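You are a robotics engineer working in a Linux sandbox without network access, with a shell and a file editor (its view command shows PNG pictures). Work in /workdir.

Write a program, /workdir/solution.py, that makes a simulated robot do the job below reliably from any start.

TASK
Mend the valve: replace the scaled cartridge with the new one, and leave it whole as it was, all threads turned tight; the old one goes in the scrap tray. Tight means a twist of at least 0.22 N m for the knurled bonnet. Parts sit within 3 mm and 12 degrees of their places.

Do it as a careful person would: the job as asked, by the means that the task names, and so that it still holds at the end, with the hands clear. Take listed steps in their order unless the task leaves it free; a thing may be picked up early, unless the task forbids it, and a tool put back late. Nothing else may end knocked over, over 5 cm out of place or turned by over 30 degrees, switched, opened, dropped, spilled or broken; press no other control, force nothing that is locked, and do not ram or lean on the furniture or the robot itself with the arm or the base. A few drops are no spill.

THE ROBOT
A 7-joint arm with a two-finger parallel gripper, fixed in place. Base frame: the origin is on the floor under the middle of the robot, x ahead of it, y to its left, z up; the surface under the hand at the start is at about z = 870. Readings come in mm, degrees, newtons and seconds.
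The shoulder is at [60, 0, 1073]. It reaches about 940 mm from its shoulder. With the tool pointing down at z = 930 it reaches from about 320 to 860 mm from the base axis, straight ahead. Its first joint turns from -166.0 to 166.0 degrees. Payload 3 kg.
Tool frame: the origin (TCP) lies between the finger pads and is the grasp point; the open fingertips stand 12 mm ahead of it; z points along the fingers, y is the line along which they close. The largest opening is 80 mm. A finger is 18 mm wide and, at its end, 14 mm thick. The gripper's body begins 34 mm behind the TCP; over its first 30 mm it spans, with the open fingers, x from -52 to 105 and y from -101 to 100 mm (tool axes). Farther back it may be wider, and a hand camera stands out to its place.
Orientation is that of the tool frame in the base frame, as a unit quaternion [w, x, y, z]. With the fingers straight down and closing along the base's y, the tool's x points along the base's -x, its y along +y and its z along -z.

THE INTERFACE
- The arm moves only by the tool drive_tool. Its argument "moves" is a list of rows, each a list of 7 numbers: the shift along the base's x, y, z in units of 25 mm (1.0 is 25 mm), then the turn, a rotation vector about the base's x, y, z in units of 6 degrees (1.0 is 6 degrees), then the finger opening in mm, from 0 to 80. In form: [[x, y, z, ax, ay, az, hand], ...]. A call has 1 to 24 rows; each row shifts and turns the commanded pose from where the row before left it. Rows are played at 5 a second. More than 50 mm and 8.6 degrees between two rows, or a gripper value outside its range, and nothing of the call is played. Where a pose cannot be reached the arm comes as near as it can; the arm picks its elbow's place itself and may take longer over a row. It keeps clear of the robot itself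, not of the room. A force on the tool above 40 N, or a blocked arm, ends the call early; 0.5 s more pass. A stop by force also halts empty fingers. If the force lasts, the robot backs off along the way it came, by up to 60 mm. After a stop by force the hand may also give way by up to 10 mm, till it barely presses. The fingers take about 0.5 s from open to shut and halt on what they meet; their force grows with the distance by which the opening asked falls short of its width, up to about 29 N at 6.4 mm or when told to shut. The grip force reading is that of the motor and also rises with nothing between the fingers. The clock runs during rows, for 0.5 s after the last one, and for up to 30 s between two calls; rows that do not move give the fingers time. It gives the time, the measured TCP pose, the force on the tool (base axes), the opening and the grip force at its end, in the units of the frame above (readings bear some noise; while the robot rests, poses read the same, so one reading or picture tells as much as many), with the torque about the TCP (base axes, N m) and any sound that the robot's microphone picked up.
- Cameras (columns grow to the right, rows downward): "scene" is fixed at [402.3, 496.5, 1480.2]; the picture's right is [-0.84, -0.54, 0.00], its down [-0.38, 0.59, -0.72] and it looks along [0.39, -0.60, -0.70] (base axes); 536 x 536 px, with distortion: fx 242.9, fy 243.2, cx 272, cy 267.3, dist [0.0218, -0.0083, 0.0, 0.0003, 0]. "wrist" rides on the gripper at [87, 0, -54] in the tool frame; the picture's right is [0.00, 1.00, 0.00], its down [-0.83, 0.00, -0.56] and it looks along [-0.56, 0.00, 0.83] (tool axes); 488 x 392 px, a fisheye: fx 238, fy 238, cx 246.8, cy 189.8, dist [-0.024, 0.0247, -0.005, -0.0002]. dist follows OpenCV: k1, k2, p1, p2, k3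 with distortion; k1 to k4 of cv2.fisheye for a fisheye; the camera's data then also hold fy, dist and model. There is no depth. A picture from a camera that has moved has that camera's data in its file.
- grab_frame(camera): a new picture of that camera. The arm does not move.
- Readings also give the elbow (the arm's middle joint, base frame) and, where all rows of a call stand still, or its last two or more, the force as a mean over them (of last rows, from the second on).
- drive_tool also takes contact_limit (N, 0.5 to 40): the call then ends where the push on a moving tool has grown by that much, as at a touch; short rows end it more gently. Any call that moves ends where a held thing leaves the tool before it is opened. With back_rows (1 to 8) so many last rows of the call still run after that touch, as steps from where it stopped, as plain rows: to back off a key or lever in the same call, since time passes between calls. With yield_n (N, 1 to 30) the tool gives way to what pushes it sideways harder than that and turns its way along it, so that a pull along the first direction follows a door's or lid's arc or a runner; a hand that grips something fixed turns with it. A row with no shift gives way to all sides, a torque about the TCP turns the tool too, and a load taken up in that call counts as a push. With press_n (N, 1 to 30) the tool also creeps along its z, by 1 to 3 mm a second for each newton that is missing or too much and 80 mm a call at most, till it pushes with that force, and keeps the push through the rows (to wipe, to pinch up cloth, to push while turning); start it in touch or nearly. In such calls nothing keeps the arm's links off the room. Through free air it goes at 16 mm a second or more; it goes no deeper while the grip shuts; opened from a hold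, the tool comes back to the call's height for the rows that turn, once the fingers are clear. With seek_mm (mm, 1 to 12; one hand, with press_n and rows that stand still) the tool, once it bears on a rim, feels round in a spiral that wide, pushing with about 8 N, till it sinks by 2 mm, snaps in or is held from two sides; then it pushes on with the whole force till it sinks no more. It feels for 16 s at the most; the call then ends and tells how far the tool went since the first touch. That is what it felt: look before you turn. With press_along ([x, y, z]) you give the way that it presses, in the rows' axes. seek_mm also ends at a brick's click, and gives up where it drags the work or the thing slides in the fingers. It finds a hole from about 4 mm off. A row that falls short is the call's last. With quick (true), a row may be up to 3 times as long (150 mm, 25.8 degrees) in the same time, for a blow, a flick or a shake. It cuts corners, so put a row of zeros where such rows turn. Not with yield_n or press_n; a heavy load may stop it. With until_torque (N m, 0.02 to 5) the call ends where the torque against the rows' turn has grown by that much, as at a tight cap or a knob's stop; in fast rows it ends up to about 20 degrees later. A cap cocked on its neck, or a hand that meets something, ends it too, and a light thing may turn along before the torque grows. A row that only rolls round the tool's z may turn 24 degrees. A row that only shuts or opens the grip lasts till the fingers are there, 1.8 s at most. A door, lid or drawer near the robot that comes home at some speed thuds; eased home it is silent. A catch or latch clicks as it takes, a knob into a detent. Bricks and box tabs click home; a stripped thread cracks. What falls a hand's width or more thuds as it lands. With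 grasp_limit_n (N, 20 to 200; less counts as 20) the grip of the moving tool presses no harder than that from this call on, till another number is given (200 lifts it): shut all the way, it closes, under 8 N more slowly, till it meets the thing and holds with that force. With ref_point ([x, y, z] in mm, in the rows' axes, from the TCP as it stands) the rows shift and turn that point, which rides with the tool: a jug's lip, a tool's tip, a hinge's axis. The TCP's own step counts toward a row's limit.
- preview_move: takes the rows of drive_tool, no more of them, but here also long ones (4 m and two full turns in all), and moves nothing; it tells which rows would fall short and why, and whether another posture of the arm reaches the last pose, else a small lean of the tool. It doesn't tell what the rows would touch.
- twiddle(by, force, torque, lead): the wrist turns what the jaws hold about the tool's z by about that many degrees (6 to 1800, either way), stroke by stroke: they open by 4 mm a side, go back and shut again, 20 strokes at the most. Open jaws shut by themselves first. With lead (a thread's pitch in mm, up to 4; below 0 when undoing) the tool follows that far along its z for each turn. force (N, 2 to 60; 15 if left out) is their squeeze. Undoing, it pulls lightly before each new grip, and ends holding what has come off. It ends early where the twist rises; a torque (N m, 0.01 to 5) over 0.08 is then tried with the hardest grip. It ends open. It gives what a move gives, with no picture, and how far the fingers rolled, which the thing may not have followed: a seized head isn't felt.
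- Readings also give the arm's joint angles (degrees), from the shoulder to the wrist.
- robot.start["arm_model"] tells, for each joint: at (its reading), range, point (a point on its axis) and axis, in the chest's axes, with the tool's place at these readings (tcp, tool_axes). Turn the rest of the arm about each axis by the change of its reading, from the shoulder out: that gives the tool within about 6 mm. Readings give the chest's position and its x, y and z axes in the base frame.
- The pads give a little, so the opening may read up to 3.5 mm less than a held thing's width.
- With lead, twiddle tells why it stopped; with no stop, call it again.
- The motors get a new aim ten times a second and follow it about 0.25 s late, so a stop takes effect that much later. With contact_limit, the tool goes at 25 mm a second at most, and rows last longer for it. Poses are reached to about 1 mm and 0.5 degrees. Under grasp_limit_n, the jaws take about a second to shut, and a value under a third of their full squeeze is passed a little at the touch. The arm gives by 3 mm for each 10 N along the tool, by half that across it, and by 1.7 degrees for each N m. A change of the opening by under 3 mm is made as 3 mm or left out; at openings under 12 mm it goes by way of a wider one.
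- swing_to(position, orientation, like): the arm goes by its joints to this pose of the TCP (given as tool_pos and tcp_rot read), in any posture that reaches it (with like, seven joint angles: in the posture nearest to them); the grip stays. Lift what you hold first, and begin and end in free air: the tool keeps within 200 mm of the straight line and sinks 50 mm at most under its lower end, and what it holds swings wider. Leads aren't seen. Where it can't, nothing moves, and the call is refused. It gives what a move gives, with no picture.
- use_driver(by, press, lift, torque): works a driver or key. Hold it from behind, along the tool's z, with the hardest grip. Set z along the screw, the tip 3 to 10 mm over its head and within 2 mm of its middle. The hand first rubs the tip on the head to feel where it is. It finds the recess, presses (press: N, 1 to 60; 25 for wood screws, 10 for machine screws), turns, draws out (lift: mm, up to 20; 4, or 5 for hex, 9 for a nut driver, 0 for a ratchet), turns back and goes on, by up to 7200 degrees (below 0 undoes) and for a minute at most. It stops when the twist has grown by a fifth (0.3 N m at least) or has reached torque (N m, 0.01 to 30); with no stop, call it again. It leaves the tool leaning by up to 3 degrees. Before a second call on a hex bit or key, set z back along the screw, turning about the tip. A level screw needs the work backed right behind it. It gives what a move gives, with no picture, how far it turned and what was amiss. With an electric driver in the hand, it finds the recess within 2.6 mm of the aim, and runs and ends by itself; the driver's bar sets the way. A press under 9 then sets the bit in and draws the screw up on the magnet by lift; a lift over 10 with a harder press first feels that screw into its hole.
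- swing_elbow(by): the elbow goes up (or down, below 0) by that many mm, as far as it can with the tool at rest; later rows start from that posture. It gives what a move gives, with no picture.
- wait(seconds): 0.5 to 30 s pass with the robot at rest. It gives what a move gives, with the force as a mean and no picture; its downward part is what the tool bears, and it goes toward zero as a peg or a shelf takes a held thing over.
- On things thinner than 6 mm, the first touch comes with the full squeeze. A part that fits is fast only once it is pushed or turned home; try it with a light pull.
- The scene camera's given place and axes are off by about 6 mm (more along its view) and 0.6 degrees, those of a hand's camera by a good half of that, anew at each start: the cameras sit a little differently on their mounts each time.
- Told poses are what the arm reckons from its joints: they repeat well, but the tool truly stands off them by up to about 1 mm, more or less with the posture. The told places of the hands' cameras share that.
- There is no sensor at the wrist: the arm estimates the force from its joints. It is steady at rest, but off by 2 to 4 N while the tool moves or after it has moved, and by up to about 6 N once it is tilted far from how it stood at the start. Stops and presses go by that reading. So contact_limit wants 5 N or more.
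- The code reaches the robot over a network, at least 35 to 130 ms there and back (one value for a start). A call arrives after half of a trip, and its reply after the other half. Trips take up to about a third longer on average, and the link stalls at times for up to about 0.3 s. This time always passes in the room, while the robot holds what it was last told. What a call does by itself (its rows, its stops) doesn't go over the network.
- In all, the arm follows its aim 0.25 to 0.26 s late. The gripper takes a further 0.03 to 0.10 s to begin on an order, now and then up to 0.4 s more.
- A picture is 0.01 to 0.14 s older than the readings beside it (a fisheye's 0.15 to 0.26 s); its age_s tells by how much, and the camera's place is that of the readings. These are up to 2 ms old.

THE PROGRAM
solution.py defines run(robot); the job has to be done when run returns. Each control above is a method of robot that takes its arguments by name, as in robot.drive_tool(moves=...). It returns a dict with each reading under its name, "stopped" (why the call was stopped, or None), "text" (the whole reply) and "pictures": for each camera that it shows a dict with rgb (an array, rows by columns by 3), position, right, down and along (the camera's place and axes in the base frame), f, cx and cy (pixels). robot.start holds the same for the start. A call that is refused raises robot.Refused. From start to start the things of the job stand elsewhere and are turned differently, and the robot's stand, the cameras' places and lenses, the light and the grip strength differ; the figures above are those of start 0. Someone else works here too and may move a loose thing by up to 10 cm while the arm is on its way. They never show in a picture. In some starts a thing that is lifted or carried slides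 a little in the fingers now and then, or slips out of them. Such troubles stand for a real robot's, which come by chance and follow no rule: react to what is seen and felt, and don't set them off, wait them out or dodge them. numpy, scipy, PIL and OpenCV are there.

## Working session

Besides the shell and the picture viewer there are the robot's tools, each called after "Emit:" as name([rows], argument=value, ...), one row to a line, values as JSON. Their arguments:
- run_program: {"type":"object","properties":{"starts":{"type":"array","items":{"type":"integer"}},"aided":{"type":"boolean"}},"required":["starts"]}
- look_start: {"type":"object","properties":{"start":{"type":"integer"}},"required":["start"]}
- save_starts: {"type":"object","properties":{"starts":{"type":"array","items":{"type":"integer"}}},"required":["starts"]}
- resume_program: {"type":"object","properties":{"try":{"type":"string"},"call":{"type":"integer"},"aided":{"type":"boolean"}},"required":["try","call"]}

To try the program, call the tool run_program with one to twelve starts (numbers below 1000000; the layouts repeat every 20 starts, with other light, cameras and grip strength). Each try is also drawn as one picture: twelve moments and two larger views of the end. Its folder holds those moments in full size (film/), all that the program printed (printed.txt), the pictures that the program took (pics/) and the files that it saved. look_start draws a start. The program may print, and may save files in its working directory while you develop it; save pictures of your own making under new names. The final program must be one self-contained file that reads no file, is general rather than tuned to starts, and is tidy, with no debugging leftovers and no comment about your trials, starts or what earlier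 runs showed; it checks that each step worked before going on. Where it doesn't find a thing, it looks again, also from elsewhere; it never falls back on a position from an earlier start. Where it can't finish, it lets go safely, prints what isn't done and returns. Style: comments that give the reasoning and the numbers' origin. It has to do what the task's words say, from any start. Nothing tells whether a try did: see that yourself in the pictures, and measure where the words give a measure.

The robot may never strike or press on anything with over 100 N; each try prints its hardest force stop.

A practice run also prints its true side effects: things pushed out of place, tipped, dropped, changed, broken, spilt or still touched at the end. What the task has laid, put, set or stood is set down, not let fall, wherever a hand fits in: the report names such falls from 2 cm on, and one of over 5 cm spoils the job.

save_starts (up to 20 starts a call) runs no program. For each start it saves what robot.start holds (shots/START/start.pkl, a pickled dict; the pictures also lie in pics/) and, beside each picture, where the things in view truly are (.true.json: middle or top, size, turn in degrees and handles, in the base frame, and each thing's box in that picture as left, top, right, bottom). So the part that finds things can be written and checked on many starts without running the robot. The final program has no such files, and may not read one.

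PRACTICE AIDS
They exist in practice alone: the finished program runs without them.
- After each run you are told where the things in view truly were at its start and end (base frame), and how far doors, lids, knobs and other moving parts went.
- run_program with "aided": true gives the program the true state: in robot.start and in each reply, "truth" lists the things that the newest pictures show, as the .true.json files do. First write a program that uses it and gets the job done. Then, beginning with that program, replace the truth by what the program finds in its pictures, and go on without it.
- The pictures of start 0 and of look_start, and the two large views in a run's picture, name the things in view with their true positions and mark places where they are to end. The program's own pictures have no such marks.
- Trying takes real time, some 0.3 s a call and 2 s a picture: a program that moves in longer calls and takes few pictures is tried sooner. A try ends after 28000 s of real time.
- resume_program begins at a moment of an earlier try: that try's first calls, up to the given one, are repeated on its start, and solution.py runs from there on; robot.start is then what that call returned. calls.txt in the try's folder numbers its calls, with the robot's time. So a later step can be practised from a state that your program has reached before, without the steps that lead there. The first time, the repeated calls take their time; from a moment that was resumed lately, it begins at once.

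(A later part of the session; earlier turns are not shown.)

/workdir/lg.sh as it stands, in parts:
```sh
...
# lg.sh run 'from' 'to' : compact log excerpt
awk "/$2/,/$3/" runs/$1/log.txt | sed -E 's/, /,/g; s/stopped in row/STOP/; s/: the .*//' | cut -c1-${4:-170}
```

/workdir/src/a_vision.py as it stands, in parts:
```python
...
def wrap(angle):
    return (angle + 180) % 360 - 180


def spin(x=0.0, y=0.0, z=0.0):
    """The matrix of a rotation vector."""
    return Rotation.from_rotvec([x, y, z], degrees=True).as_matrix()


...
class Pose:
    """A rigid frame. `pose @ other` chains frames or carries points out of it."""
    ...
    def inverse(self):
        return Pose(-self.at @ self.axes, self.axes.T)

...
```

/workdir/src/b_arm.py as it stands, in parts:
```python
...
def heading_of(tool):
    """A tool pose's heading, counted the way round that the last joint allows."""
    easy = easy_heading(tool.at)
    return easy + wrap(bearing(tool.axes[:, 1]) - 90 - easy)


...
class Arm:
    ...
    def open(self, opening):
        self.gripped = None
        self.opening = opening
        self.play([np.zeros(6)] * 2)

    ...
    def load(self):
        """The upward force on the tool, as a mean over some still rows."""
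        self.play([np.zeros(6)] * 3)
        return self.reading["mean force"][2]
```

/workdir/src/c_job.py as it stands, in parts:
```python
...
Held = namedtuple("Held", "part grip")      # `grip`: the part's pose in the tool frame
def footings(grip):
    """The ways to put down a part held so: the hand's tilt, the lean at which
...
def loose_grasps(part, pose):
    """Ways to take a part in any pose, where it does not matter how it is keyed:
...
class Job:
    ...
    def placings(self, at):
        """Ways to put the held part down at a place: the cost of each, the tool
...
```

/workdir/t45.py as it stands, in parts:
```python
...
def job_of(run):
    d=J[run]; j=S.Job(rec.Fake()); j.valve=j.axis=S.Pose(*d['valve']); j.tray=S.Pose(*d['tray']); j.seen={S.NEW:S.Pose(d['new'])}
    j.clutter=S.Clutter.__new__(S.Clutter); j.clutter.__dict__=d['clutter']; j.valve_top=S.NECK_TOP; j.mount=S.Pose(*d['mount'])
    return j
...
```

View /workdir/runs/041_start224/film.png

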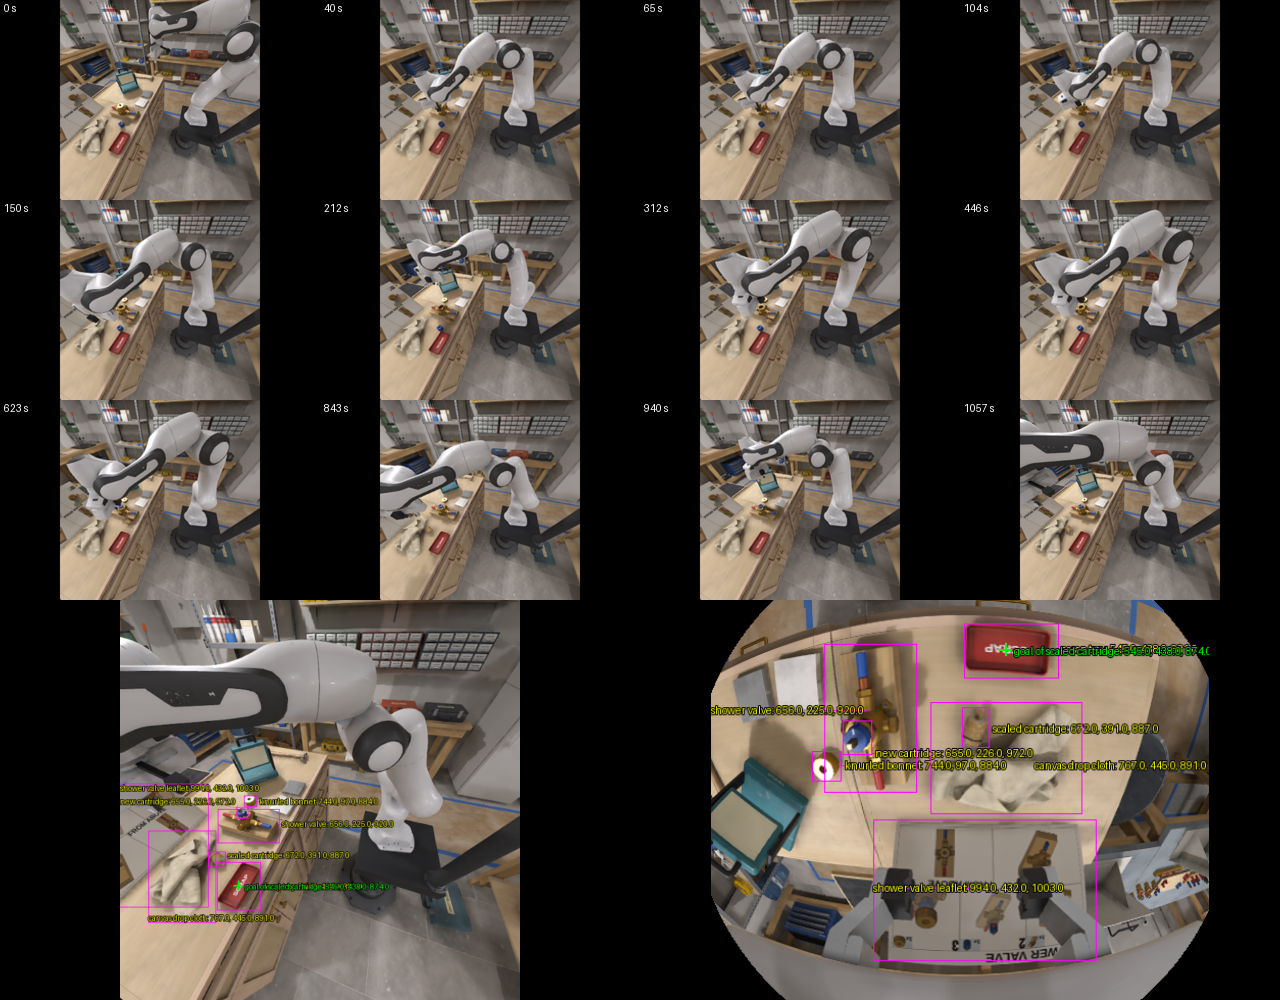

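```bash
cd /workdir && grep -v "fit find" runs/041_start224/log.txt > /tmp/l.txt; sed -n '38,76p' /tmp/l.txt | grep -v PIC | sed 's/, /,/g; s/ K\[.*//' | cut -c1-150; echo ...; sed -n '364,374p;392,402p;420,430p' /tmp/l.txt | sed -E 's/, /,/g; s/K\[[^ ]* //; s/ N\[.*V\[[^ ]*//' | cut -c1-170; echo ...; sed -n '446,2000p' /tmp/l.txt | grep -E '^(>>|<<|!!|LEADS)' | grep -v -E 'look_at_valve|is_home|height_on_valve|look_at_tray|recover|>> locate|>> examine|>> check|>> close|>> rolls|>> handiest' | sed 's/, /,/g' | cut -c1-170 | head -50
```

```text
<< look_at_tray 1.67 <[545.1,437.7,874.0] yaw 89.4 lean 0.0>
>> look_at_valve
#25 t192.5 13r  [655.3,263.9,1060.2] h89.7 l0.2 F [-0.1,1.5,-2.9] Mz -0.14 w 28.2
<< look_at_valve . valve <[656.2,226.2,870.0] yaw -179.9 lean 0.0>
>> is_home old cartridge .
<< is_home False 
>> locate old cartridge
#27 t194.1 4r  [655.1,264.4,1190.4] h89.8 l0.2 F [-1.2,0.7,-0.9] Mz 0.13 w 28.2
#28 t197.3 13r  [613.2,94.2,1220.6] h-0.1 l0.3 F [0.0,1.9,-1.4] Mz -0.13 w 28.2
#30 t199.8 9r  [608.1,411.2,1218.8] h0.0 l0.2 F [-0.2,0.6,-1.2] Mz -0.08 w 28.2
#32 t201.7 6r  [614.2,223.3,1220.0] h0.0 l0.1 F [-0.1,1.5,-1.7] Mz -0.18 w 28.2
LEADS old cartridge [[741.0,101.0,886.0],[661.0,226.0,966.0],[566.0,291.0,894.0],[611.0,321.0,894.0],[641.0,221.0,942.0],[601.0,281.0,886.0]] truth [5
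>> examine old cartridge [741.0,101.0,886.0]
#34 t204.9 11r  [741.1,102.5,1107.7] h-73.2 l0.4 F [-0.4,2.5,-1.1] Mz 0.01 w 28.2
#35 t205.9 2r  [740.9,101.4,1095.2] h-73.2 l0.3 F [-1.3,-0.4,-0.7] Mz -0.08 w 28.2
#37 t209.2 13r  [741.2,100.5,1095.5] h10.9 l0.4 F [0.0,1.4,-1.5] Mz -0.09 w 28.2
#39 t212.5 13r  [740.8,101.7,1094.9] h94.5 l0.1 F [0.2,1.3,-2.4] Mz -0.08 w 28.2
#41 t215.8 13r  [740.9,102.1,1095.4] h179.0 l0.1 F [0.1,0.2,-1.8] Mz -0.08 w 28.2
<< examine None 
>> examine old cartridge [566.0,291.0,894.0]
#43 t235.9 24r  [609.3,243.9,1095.0] h4.4 l0.4 F [-0.9,0.1,-2.9] Mz -0.12 w 28.2
#44 t238.3 9r  [565.0,290.7,1095.0] h-53.7 l0.0 F [1.2,-0.3,-2.4] Mz -0.2 w 28.2
#46 t241.6 13r  [566.3,290.8,1095.7] h30.5 l0.3 F [0.7,1.0,-1.6] Mz 0.05 w 28.2
#48 t244.9 13r  [567.1,290.2,1093.4] h114.0 l0.2 F [-0.1,0.3,-1.5] Mz -0.15 w 28.2
#50 t248.2 13r  [565.3,291.7,1095.4] h198.2 l0.3 F [0.1,1.2,0.2] Mz -0.14 w 28.2
<< examine <[546.1,297.1,887.5] yaw -14.8 lean 90.0> 
<< locate <[546.1,297.1,887.5] yaw -14.8 lean 90.0> 
...
#171 t527.4 2r  [566.2,292.1,1095.1] h197.9 l0.1 F [-0.1,1.5,-1.7] Mz 0.08 w 0.0 S[575,290,888]-105/90 
#172 t530.8 14r  [564.6,283.4,1060.3] h105.3 l26.4 F [0.0,1.8,-2.6] Mz -0.3 w 0.0 S[575,290,888]-105/90 
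#173 t532.2 4r  [565.5,282.8,936.4] h104.8 l26.0 F [0.3,0.8,-0.6] Mz -0.06 w 0.0 S[575,290,888]-105/90 
#174 t533.2 2r  [564.6,282.8,928.5] h104.8 l26.0 F [0.3,0.4,-0.3] Mz -0.04 w 0.0 S[575,290,888]-105/90 
#175 t534.0 1r  [564.6,282.8,928.6] h104.8 l25.8 F [0.0,0.3,-0.5] Mz -0.01 w 0.0 S[575,290,888]-105/90 
#176 t536.7 10r conta [564.8,283.1,919.3] h104.8 l25.8 F [-0.4,2.0,0.2] Mz -0.15 w 0.0 S[575,290,888]-105/90 stopped in row 10: the force on the tool changed by as much a
#177 t538.1 4r conta [565.1,283.3,919.3] h104.8 l25.8 F [0.2,1.3,-0.2] Mz -0.14 w 0.0 S[575,290,888]-105/90 stopped in row 4: the force on the tool changed by as much as 
#178 t540.7 10r conta [576.0,324.9,919.0] h104.8 l26.0 F [-1.1,0.5,-1.1] Mz -0.1 w 0.0 S[575,291,888]-104/90 
#179 t542.7 7r  [575.8,324.7,1060.0] h104.8 l25.8 F [-0.3,0.5,-2.4] Mz 0.11 w 0.0 S[575,291,888]-104/90 
#180 t544.5 6r  [576.9,325.2,1060.5] h105.1 l0.2 F [1.1,1.8,-0.7] Mz 0.09 w 0.0 S[575,291,888]-104/90 
<< roll None 
#191 t576.2 2r  [572.1,312.6,1095.3] h199.2 l0.4 F [0.5,0.5,-0.9] Mz -0.21 w 0.0 S[575,291,888]-104/90 
#192 t579.6 14r  [565.9,286.3,1059.9] h105.1 l0.2 F [0.4,2.7,-0.3] Mz -0.04 w 0.0 S[575,291,888]-104/90 
#193 t581.0 4r  [565.2,286.3,933.8] h105.2 l0.2 F [-0.6,0.1,-0.2] Mz 0.05 w 0.0 S[575,291,888]-104/90 
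#194 t582.0 2r  [564.9,286.3,925.8] h104.7 l0.4 F [-0.2,1.5,-0.5] Mz -0.1 w 0.0 S[575,291,888]-104/90 
#195 t582.8 1r  [565.0,286.3,925.9] h104.7 l0.4 F [0.1,1.5,-0.6] Mz -0.11 w 0.0 S[575,291,888]-104/90 
#196 t585.5 10r conta [565.1,287.1,916.9] h104.7 l0.4 F [0.0,0.3,-0.4] Mz 0.02 w 0.0 S[575,291,888]-104/90 stopped in row 10: the force on the tool changed by as much as 
#197 t586.9 4r conta [565.3,287.3,916.8] h104.7 l0.4 F [-0.4,1.2,-0.4] Mz 0.02 w 0.0 S[576,291,888]-104/90 stopped in row 4: the force on the tool changed by as much as w
#198 t589.5 10r conta [576.0,329.4,916.5] h104.7 l0.4 F [0.2,-0.8,-0.7] Mz -0.11 w 0.0 S[577,296,888]-104/90 
#199 t591.5 7r  [575.7,329.4,1060.3] h104.7 l0.4 F [-1.5,1.1,-0.8] Mz 0.08 w 0.0 S[577,296,888]-104/90 
#200 t592.7 3r  [576.3,329.6,1059.8] h104.7 l0.2 F [-0.1,0.6,-0.9] Mz 0.1 w 0.0 S[577,296,888]-104/90 
<< roll None 
#211 t624.1 2r  [573.0,314.2,1095.3] h199.7 l0.2 F [0.4,0.9,-0.6] Mz 0.03 w 0.0 S[577,296,888]-104/90 
#212 t627.5 14r  [567.8,290.7,1059.8] h105.2 l0.1 F [-0.4,2.1,-1.7] Mz 0.06 w 0.0 S[577,296,888]-104/90 
#213 t628.9 4r  [567.2,291.0,934.0] h105.2 l0.1 F [-1.4,1.9,-1.3] Mz -0.19 w 0.0 S[577,296,888]-104/90 
#214 t629.9 2r  [567.1,291.0,926.7] h104.7 l0.1 F [-0.2,0.9,0.0] Mz 0.13 w 0.0 S[577,296,888]-104/90 
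#215 t630.9 1r  [567.0,291.6,926.1] h104.8 l0.1 F [1.1,0.5,-0.2] Mz -0.07 w 0.0 S[577,296,888]-104/90 
#216 t633.2 10r conta [567.2,291.7,916.8] h104.7 l0.1 F [-1.0,0.9,-0.6] Mz 0.02 w 0.0 S[577,296,887]-104/90 stopped in row 9: the force on the tool changed by as much as 
#217 t634.6 4r conta [567.3,292.1,917.0] h104.7 l0.1 F [-0.6,0.8,-1.8] Mz -0.09 w 0.0 S[578,296,887]-104/90 stopped in row 4: the force on the tool changed by as much as 
#218 t637.2 10r conta [578.1,334.5,916.7] h104.7 l0.1 F [-0.8,-1.3,-1.3] Mz -0.03 w 0.0 S[581,312,887]76/90 
#219 t639.2 7r  [577.8,334.8,1060.2] h104.7 l0.1 F [-0.6,1.1,-2.6] Mz -0.15 w 0.0 S[581,312,887]76/90 
#220 t640.4 3r  [577.9,334.9,1060.2] h104.7 l0.1 F [-0.6,0.7,-2.7] Mz -0.14 w 0.0 S[581,312,887]76/90 
<< roll None 
...
<< rolls_needed 1 
<< roll None 
<< examine <[553.1,320.6,887.5] yaw -14.0 lean 90.0> 
<< locate <[553.1,320.6,887.5] yaw -14.0 lean 90.0> 
<< roll_out <[553.1,320.6,887.5] yaw -14.0 lean 90.0> 
<< handiest Grasp<[576.4,314.7,893.0] yaw -44.0 lean 154.0> h 136 
>> pick old cartridge <[553.1,320.6,887.5] yaw -14.0 lean 90.0> Grasp<[576.4,314.7,893.0] yaw -44.0 lean 154.0> h 136
<< close_on None grip <[-23.9,0.7,-5.5] yaw 180.0 lean 64.1>[ 0.899 -0.024  0.437] part <[558.7,331.3,887.5] yaw 151.6 lean 90.0>
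<< check_grip None grip <[-23.9,0.7,-5.5] yaw 180.0 lean 64.1>[ 0.899 -0.024  0.437] part <[558.7,330.7,895.0] yaw -68.0 lean 89.9>
<< pick None 
>> lay_in_tray
!! lay_in_tray there is no room for the hand to reach into the tray
!! scrap_old_cartridge there is no room for the hand to reach into the tray
>> park
>> set_down <[668.7,392.0,896.7] yaw 165.0 lean 168.0>
<< set_down None 
<< park None 
>> scrap_old_cartridge
<< examine <[702.2,388.2,887.5] yaw 174.5 lean 90.0> 
<< locate <[702.2,388.2,887.5] yaw 174.5 lean 90.0> 
>> roll_out old cartridge <[702.2,388.2,887.5] yaw 174.5 lean 90.0>
<< roll_out <[702.2,388.2,887.5] yaw 174.5 lean 90.0> 
<< handiest Grasp<[670.4,391.3,889.0] yaw 174.5 lean 180.0> h -6 
>> pick old cartridge <[702.2,388.2,887.5] yaw 174.5 lean 90.0> Grasp<[670.4,391.3,889.0] yaw 174.5 lean 180.0> h -6
<< close_on None grip <[-31.4,0.0,2.0] yaw -47.8 lean 90.1>[ 1.    -0.    -0.002] part <[702.2,387.7,887.5] yaw 174.4 lean 90.0>
<< check_grip None grip <[-31.3,-0.5,1.2] yaw -5.7 lean 91.4>[ 1.     0.    -0.024] part <[701.9,387.0,896.0] yaw 175.4 lean 88.6>
<< pick None 
>> lay_in_tray
!! lay_in_tray there is no room for the hand to reach into the tray
!! scrap_old_cartridge there is no room for the hand to reach into the tray
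>> park
>> set_down <[663.1,394.0,888.7] yaw 165.0 lean 180.0>
<< set_down None 
<< park None 
>> scrap_old_cartridge
<< examine <[694.6,386.8,887.5] yaw 165.3 lean 90.0> 
<< locate <[694.6,386.8,887.5] yaw 165.3 lean 90.0> 
>> roll_out old cartridge <[694.6,386.8,887.5] yaw 165.3 lean 90.0>
<< roll_out <[694.6,386.8,887.5] yaw 165.3 lean 90.0> 
<< handiest Grasp<[663.6,395.0,889.0] yaw 165.3 lean 170.0> h -15 
>> pick old cartridge <[694.6,386.8,887.5] yaw 165.3 lean 90.0> Grasp<[663.6,395.0,889.0] yaw 165.3 lean 170.0> h -15
<< close_on None grip <[-31.6,0.0,7.8] yaw 0.9 lean 100.3>[ 0.984 -0.    -0.179] part <[694.6,387.1,887.5] yaw -14.8 lean 90.0>
<< check_grip None grip <[-31.1,-0.4,6.8] yaw 0.6 lean 101.3>[ 0.981  0.    -0.195] part <[694.0,386.7,895.3] yaw 168.2 lean 89.1>
<< pick None 
>> lay_in_tray
!! lay_in_tray there is no room for the hand to reach into the tray
!! scrap_old_cartridge there is no room for the hand to reach into the tray
>> park
>> set_down <[739.0,26.5,888.2] yaw 135.0 lean 168.0>
<< set_down None 
```

```bash
cd /workdir && awk '/set_down <\[739.0/,0' /tmp/l.txt | grep -v -E 'PIC|look_at_valve|is_home|look_at_tray' | sed -E 's/, /,/g; s/K\[[^ ]* //; s/ N\[.*V\[[^ ]*//; s/stopped in row/STOP/; s/: the .*//' | cut -c1-140 | head -75
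```

```text
>> set_down <[739.0,26.5,888.2] yaw 135.0 lean 168.0>
#330 t885.7 5r  [663.0,395.3,977.9] h-14.8 l10.3 F [0.2,0.7,-2.5] Mz -0.11 w 33.9 S[664,394,975]-105/90 
#331 t891.1 24r  [739.6,27.3,923.9] h-45.1 l12.0 F [-0.8,1.3,-2.7] Mz -0.17 w 33.9 S[745,20,921]-127/82 
#332 t891.9 1r  [739.5,27.1,923.8] h-45.1 l12.1 F [-0.7,0.6,-2.7] Mz -0.17 w 33.9 S[745,20,921]-127/82 
#333 t892.9 2r  [739.2,25.8,906.0] h-45.2 l11.4 F [-0.1,1.1,-1.0] Mz -0.11 w 33.9 S[745,18,904]-127/82 
#334 t895.4 14r conta [739.4,26.1,892.8] h-45.2 l11.7 F [-0.2,0.6,-0.5] Mz 0.18 w 33.9 S[745,19,890]-127/82 STOP 10
#335 t896.7 8r conta [739.8,26.1,891.9] h-45.1 l11.7 F [0.4,1.5,-0.9] Mz 0.12 w 33.9 S[746,19,890]-128/83 STOP 4
#336 t898.1 7r conta [739.2,25.7,891.3] h-45.3 l12.1 F [0.0,1.3,-2.5] Mz -0.05 w 33.9 S[745,18,889]-130/85 STOP 4
#337 t899.3 2r  [739.3,25.7,891.4] h-45.2 l11.9 F [-0.3,1.1,-2.5] Mz -0.14 w 45.8 S[746,18,887]-136/90 
#338 t901.5 8r  [739.3,25.5,1060.1] h-45.2 l11.9 F [-0.4,0.4,-2.9] Mz -0.07 w 45.8 S[746,18,887]-136/90 
#339 t902.9 4r  [739.3,26.5,1060.5] h-45.2 l0.2 F [-1.4,1.2,-0.7] Mz -0.13 w 45.8 S[746,18,887]-136/90 
<< set_down None 
<< park None 
<< recover None 
>> scrap_old_cartridge
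#340 t906.3 14r  [585.7,438.5,1060.0] h-1.1 l0.3 F [-0.8,1.3,-1.8] Mz 0.09 w 45.8 S[746,18,887]-136/90 
#342 t909.8 14r  [655.7,266.1,1060.8] h90.2 l0.4 F [0.2,1.5,-1.9] Mz -0.15 w 45.8 S[746,18,887]-136/90 
>> locate old cartridge
>> examine old cartridge [746.0,19.0,888.0]
#344 t915.3 24r  [745.5,18.1,1094.9] h-79.5 l0.1 F [-0.1,1.1,-2.3] Mz -0.02 w 45.8 S[746,18,887]-136/90 
#346 t918.6 13r  [746.5,18.4,1094.6] h4.7 l0.2 F [-0.7,1.5,-1.5] Mz -0.06 w 45.8 S[746,18,887]-136/90 
#348 t921.9 13r  [746.7,18.0,1094.7] h88.2 l0.1 F [-1.0,1.9,-2.8] Mz -0.07 w 45.8 S[746,18,887]-136/90 
#350 t925.2 13r  [746.9,17.8,1095.0] h172.5 l0.4 F [-1.1,1.2,-1.3] Mz -0.07 w 45.8 S[746,18,887]-136/90 
<< examine <[768.7,-2.7,887.5] yaw 134.7 lean 90.0> 
<< locate <[768.7,-2.7,887.5] yaw 134.7 lean 90.0> 
>> roll_out old cartridge <[768.7,-2.7,887.5] yaw 134.7 lean 90.0>
<< roll_out <[768.7,-2.7,887.5] yaw 134.7 lean 90.0> 
>> handiest old cartridge .
<< handiest Grasp<[746.2,20.1,889.0] yaw 134.7 lean 154.0> h -45 
>> pick old cartridge <[768.7,-2.7,887.5] yaw 134.7 lean 90.0> Grasp<[746.2,20.1,889.0] yaw 134.7 lean 154.0> h -45
#353 t940.7 2r  [746.9,17.9,1095.0] h172.4 l0.3 F [-1.1,1.1,-1.4] Mz -0.07 w 50.9 S[746,18,887]-136/90 
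#354 t946.1 24r  [746.6,20.9,1059.7] h-1.9 l20.9 F [0.2,2.5,-1.7] Mz -0.19 w 50.9 S[746,18,887]-136/90 
#355 t948.1 7r  [746.7,20.5,1060.3] h-45.4 l26.2 F [-0.4,1.6,-2.0] Mz -0.09 w 50.9 S[746,18,887]-136/90 
#356 t949.5 4r  [745.8,21.1,943.6] h-44.9 l25.7 F [-0.7,1.0,-2.3] Mz 0.1 w 50.9 S[746,18,887]-136/90 
     fit pick Fit(<[767.8,-2.9,887.6] yaw 134.7 lean 90.0> sup 0.68)
>> close_on old cartridge <[768.7,-2.7,887.5] yaw 134.7 lean 90.0> Grasp<[746.2,20.1,889.0] yaw 134.7 lean 154.0> h -45
#358 t950.8 3r  [746.5,19.7,923.3] h-45.5 l26.3 F [0.1,1.5,-0.4] Mz -0.12 w 50.9 S[746,18,887]-136/90 
#359 t951.6 1r  [746.5,19.8,923.5] h-45.5 l26.2 F [0.0,1.5,-0.6] Mz -0.11 w 50.9 S[746,18,887]-136/90 
#360 t954.0 9r conta [746.5,20.2,889.0] h-45.6 l26.2 F [-1.3,1.9,-0.7] Mz 0.25 w 50.9 S[746,18,887]-136/90 
#361 t955.2 2r  [746.4,20.0,888.6] h-45.6 l26.2 F [-1.1,2.3,-0.6] Mz 0.26 w 33.9 S[746,19,886]-136/90 
<< close_on None grip <[-28.1,0.0,15.0] yaw 0.4 lean 116.2>[ 0.898 -0.    -0.441] part <[768.7,-2.7,887.5] yaw -45.5 lean 90.0>
#362 t956.2 2r  [746.6,19.7,896.7] h-45.4 l26.1 F [-1.1,1.7,-3.5] Mz -0.03 w 33.9 S[746,18,894]-136/90 
>> check_grip .
     fit check_grip Fit(<[768.9,-3.2,896.2] yaw -106.4 lean 90.0> sup 0.72)
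     fit check_grip Fit(<[770.5,-4.5,892.2] yaw -64.6 lean 90.1> sup 0.06)
     fit check_grip Fit(<[771.4,-5.5,888.4] yaw -156.9 lean 90.0> sup 0.00)
<< check_grip None grip <[-28.5,-0.2,14.5] yaw 0.4 lean 116.1>[ 0.898 -0.    -0.44 ] part <[768.9,-3.2,896.2] yaw -106.4 lean 90.0>
<< pick None 
>> lay_in_tray
!! lay_in_tray there is no room for the hand to reach into the tray
!! scrap_old_cartridge there is no room for the hand to reach into the tray
>> recover
>> park
>> set_down <[774.8,46.4,889.2] yaw 135.0 lean 156.0>
#366 t963.2 3r  [746.0,20.2,924.0] h-45.4 l26.1 F [0.3,1.0,-3.6] Mz -0.19 w 33.9 S[746,19,922]-136/90 
#367 t964.6 4r  [775.3,46.4,924.8] h-45.1 l23.9 F [-2.7,0.4,-2.0] Mz -0.16 w 33.9 S[775,45,923]-134/88 
#368 t965.6 2r  [774.9,46.7,908.0] h-45.1 l23.9 F [-0.2,0.5,-2.1] Mz -0.09 w 33.9 S[775,45,906]-133/88 
#369 t968.7 15r conta [775.3,46.7,889.5] h-45.0 l24.2 F [0.0,1.8,0.7] Mz -0.08 w 33.9 S[775,45,887]-134/88 STOP 13
#370 t970.0 6r conta [775.6,46.7,889.5] h-45.0 l24.2 F [-0.2,0.2,0.0] Mz 0.05 w 33.9 S[775,45,887]-134/88 STOP 4
#371 t971.2 2r  [774.8,46.4,889.2] h-45.0 l24.2 F [0.3,-0.3,-1.5] Mz 0.07 w 46.1 S[775,45,886]-135/90 
#372 t973.4 8r  [774.9,46.6,1060.8] h-45.0 l24.2 F [-0.9,1.8,-2.8] Mz -0.12 w 46.1 S[775,45,886]-135/90 
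#373 t975.2 6r  [775.3,46.2,1058.9] h-44.9 l0.1 F [-0.8,1.9,-1.0] Mz -0.04 w 46.1 S[775,45,886]-135/90 
<< set_down None 
<< park None 
<< recover None 
>> scrap_old_cartridge
#374 t978.8 14r  [586.2,438.5,1059.9] h-0.7 l0.1 F [0.2,0.5,-1.6] Mz 0.04 w 46.1 S[775,45,886]-135/90 
#376 t982.3 14r  [657.1,265.9,1060.2] h89.8 l0.1 F [0.7,1.8,-1.3] Mz 0.21 w 46.1 S[775,45,886]-135/90 
>> locate old cartridge
>> examine old cartridge [782.0,39.0,888.0]
#378 t987.8 24r  [773.9,37.8,1094.8] h-78.6 l0.2 F [-0.5,2.0,-1.3] Mz -0.04 w 46.1 S[775,45,886]-135/90 
#380 t991.1 13r  [774.7,38.2,1095.1] h6.2 l0.3 F [-0.1,0.5,-2.0] Mz 0.03 w 46.1 S[775,45,886]-135/90 
#382 t994.5 13r  [775.0,38.4,1095.0] h89.8 l0.2 F [-1.1,0.5,-1.3] Mz 0.02 w 46.1 S[775,45,886]-135/90 
#384 t997.8 13r  [775.5,38.0,1095.1] h174.0 l0.2 F [-0.6,1.7,-1.6] Mz -0.15 w 46.1 S[775,45,886]-135/90 
<< examine <[798.1,24.1,887.5] yaw 133.8 lean 90.0> 
```

```bash
cd /workdir && python3 - <<'EOF'
import pickle,glob,json
for f in sorted(glob.glob('runs/041_start224/*.pkl'),key=lambda f:int(f.split('/')[-1][:-4])):
    d=pickle.load(open(f,'rb')); t=d['truth'].get('flood light head')
    k=json.dumps(t)
    if k!=globals().get('last'): print(f.split('/')[-1],[round(x) for x in d['tool'][0]],k); last=k
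print(d['truth'].get('flood light'))
EOF
```

```text
01.pkl [611, 370, 1060] null
02.pkl [614, 95, 1219] {"name": "flood light head", "centre": [808.0, -95.0, 1023.0], "handles": [[808.0, -95.0, 1120.0]], "moves": "turns", "axis": [0.64, 0.77, 0.0], "pivot": [808.0, -95.0, 1020.0], "now": 0.0, "shut_open": [0.0, 60.0]}
103.pkl [746, 21, 944] {"name": "flood light head", "centre": [808.0, -95.0, 1023.0], "handles": [[809.0, -95.0, 1120.0]], "moves": "turns", "axis": [0.64, 0.77, 0.0], "pivot": [808.0, -95.0, 1020.0], "now": 0.5, "shut_open": [0.0, 60.0]}
111.pkl [776, 47, 943] {"name": "flood light head", "centre": [808.0, -95.0, 1023.0], "handles": [[811.0, -98.0, 1120.0]], "moves": "turns", "axis": [0.64, 0.77, 0.0], "pivot": [808.0, -95.0, 1020.0], "now": 2.6, "shut_open": [0.0, 60.0]}
{'name': 'flood light', 'centre': [858.0, -137.0, 955.0], 'size': [200.0, 230.0, 170.0], 'yaw': -130.0, 'tilt': 0, 'foot_top_z': [870.0, 1040.0]}
```

```bash
cd /workdir && cat src/a_vision.py src/b_arm.py src/c_job.py > cand.py && cat > t48.py <<'EOF'
from t45 import *
pose=S.Pose((600,300,887.5),S.spin(y=90))@S.Pose((0,0,-21))
G=[g for g in S.loose_grasps(S.OLD,pose) if g.doubt in (0,2)]
runs=['040_start224','040_start220','039_start211','040_start226','039_start217']
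for g in G:
    grip=g.tool.inverse()@pose
    kind='ends' if abs(grip.axes[1,2])>.8 else 'body'
    if kind=='ends' and g.tool.axes[0,1]<0: continue
    row=[]
    for run in runs:
        j=job_of(run); j.held=S.Held(S.OLD,grip); j.arm.gripped=g.width-1
        o=sorted(((c,r) for c,t,r in j.placings(j.tray.at)))
        row.append(f'{o[0][0]:.0f}/{o[0][1]}({len(o)})' if o else '-')
    print(kind,'h',round(S.wrap(S.heading_of(g.tool))),'tilt',round(180-g.tool.lean)*int(np.sign(g.tool.axes[2,0]) or 1),'doubt',g.doubt,'minrest',min((r+u for _,r,u in S.footings(grip)),default=None).round(),row)
EOF
python3 t48.py
```

```text
body h 0 tilt 0 doubt 0.0 minrest 90.0 ['-', '-', '-', '-', '-']
body h 0 tilt 10 doubt 0.0 minrest 92.0 ['-', '-', '-', '-', '-']
body h 0 tilt -10 doubt 0.0 minrest 92.0 ['-', '-', '-', '-', '-']
body h 0 tilt 18 doubt 0.0 minrest 90.0 ['-', '-', '-', '-', '-']
body h 0 tilt -18 doubt 0.0 minrest 90.0 ['-', '-', '-', '-', '-']
body h 0 tilt 26 doubt 0.0 minrest 92.0 ['-', '-', '-', '-', '-']
body h 0 tilt -26 doubt 0.0 minrest 92.0 ['-', '-', '-', '-', '-']
body h 0 tilt -33 doubt 0.0 minrest 93.0 ['-', '-', '-', '-', '-']
body h 0 tilt 42 doubt 0.0 minrest 90.0 ['-', '-', '-', '-', '-']
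body h 0 tilt 0 doubt 2.0 minrest 90.0 ['-', '-', '-', '-', '-']
body h 0 tilt 10 doubt 2.0 minrest 92.0 ['-', '-', '-', '-', '-']
body h 0 tilt -10 doubt 2.0 minrest 92.0 ['-', '-', '-', '-', '-']
body h 0 tilt 18 doubt 2.0 minrest 90.0 ['-', '-', '-', '-', '-']
body h 0 tilt -18 doubt 2.0 minrest 90.0 ['-', '-', '-', '-', '-']
body h 0 tilt 26 doubt 2.0 minrest 92.0 ['-', '-', '-', '-', '-']
body h 0 tilt -26 doubt 2.0 minrest 92.0 ['-', '-', '-', '-', '-']
body h 0 tilt -33 doubt 2.0 minrest 93.0 ['-', '-', '-', '-', '-']
body h 0 tilt 42 doubt 2.0 minrest 90.0 ['-', '-', '-', '-', '-']
body h -180 tilt 0 doubt 0.0 minrest 90.0 ['-', '-', '-', '-', '-']
body h -180 tilt 10 doubt 0.0 minrest 92.0 ['-', '-', '-', '-', '-']
body h -180 tilt -10 doubt 0.0 minrest 92.0 ['-', '-', '-', '-', '-']
body h -180 tilt 18 doubt 0.0 minrest 90.0 ['-', '-', '-', '-', '-']
body h -180 tilt -18 doubt 0.0 minrest 90.0 ['-', '-', '-', '-', '-']
body h -180 tilt 26 doubt 0.0 minrest 92.0 ['-', '-', '-', '-', '-']
body h -180 tilt -26 doubt 0.0 minrest 92.0 ['-', '-', '-', '-', '-']
body h -180 tilt -33 doubt 0.0 minrest 15.0 ['98/0(17)', '123/0(8)', '97/0(18)', '101/0(18)', '105/0(8)']
body h -180 tilt 42 doubt 0.0 minrest 90.0 ['-', '-', '-', '-', '-']
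body h -180 tilt 0 doubt 2.0 minrest 90.0 ['-', '-', '-', '-', '-']
body h -180 tilt 10 doubt 2.0 minrest 92.0 ['-', '-', '-', '-', '-']
body h -180 tilt -10 doubt 2.0 minrest 92.0 ['-', '-', '-', '-', '-']
body h -180 tilt 18 doubt 2.0 minrest 90.0 ['-', '-', '-', '-', '-']
body h -180 tilt -18 doubt 2.0 minrest 90.0 ['-', '-', '-', '-', '-']
body h -180 tilt 26 doubt 2.0 minrest 92.0 ['-', '-', '-', '-', '-']
body h -180 tilt -26 doubt 2.0 minrest 92.0 ['-', '-', '-', '-', '-']
body h -180 tilt -33 doubt 2.0 minrest 15.0 ['98/0(16)', '103/0(8)', '97/0(18)', '101/0(18)', '104/0(8)']
body h -180 tilt 42 doubt 2.0 minrest 90.0 ['-', '-', '-', '-', '-']
ends h -90 tilt 0 doubt 0.0 minrest 90.0 ['11/90(64)', '464/90(11)', '9/90(76)', '14/90(71)', '517/90(7)']
ends h -90 tilt 10 doubt 0.0 minrest 90.0 ['11/90(64)', '477/90(12)', '9/90(78)', '14/90(71)', '520/90(7)']
ends h -90 tilt -10 doubt 0.0 minrest 90.0 ['11/90(61)', '474/90(12)', '9/90(75)', '15/90(68)', '591/90(6)']
ends h -90 tilt 18 doubt 0.0 minrest 90.0 ['11/90(64)', '458/90(12)', '9/90(78)', '14/90(71)', '521/90(7)']
ends h -90 tilt -18 doubt 0.0 minrest 90.0 ['11/90(61)', '455/90(12)', '9/90(75)', '15/90(68)', '604/90(6)']
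ends h -90 tilt 26 doubt 0.0 minrest 90.0 ['11/90(64)', '477/90(12)', '9/90(78)', '14/90(71)', '523/90(7)']
ends h -90 tilt -26 doubt 0.0 minrest 90.0 ['11/90(61)', '474/90(12)', '9/90(75)', '15/90(68)', '593/90(6)']
ends h -90 tilt -33 doubt 0.0 minrest 90.0 ['11/90(60)', '467/90(10)', '9/90(75)', '15/90(68)', '586/90(6)']
ends h -90 tilt 42 doubt 0.0 minrest 90.0 ['11/90(63)', '476/90(12)', '9/90(75)', '14/90(71)', '527/90(7)']
ends h -90 tilt 0 doubt 2.0 minrest 90.0 ['11/90(64)', '38/90(20)', '9/90(83)', '14/90(76)', '60/90(16)']
ends h -90 tilt 10 doubt 2.0 minrest 90.0 ['11/90(64)', '39/90(17)', '9/90(84)', '14/90(73)', '59/90(15)']
ends h -90 tilt -10 doubt 2.0 minrest 90.0 ['11/90(63)', '38/90(17)', '9/90(85)', '15/90(76)', '69/90(16)']
ends h -90 tilt 18 doubt 2.0 minrest 90.0 ['11/90(64)', '40/90(15)', '9/90(84)', '14/90(73)', '59/90(12)']
ends h -90 tilt -18 doubt 2.0 minrest 90.0 ['11/90(63)', '38/90(15)', '9/90(91)', '16/90(76)', '59/90(13)']
ends h -90 tilt 26 doubt 2.0 minrest 90.0 ['11/90(65)', '41/90(15)', '9/90(82)', '13/90(73)', '58/90(12)']
ends h -90 tilt -26 doubt 2.0 minrest 90.0 ['11/90(63)', '38/90(15)', '9/90(89)', '16/90(76)', '60/90(13)']
ends h -90 tilt -33 doubt 2.0 minrest 90.0 ['11/90(63)', '39/90(14)', '9/90(87)', '16/90(76)', '61/90(13)']
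ends h -90 tilt 42 doubt 2.0 minrest 90.0 ['15/90(66)', '43/90(15)', '9/90(72)', '13/90(73)', '59/90(10)']
```

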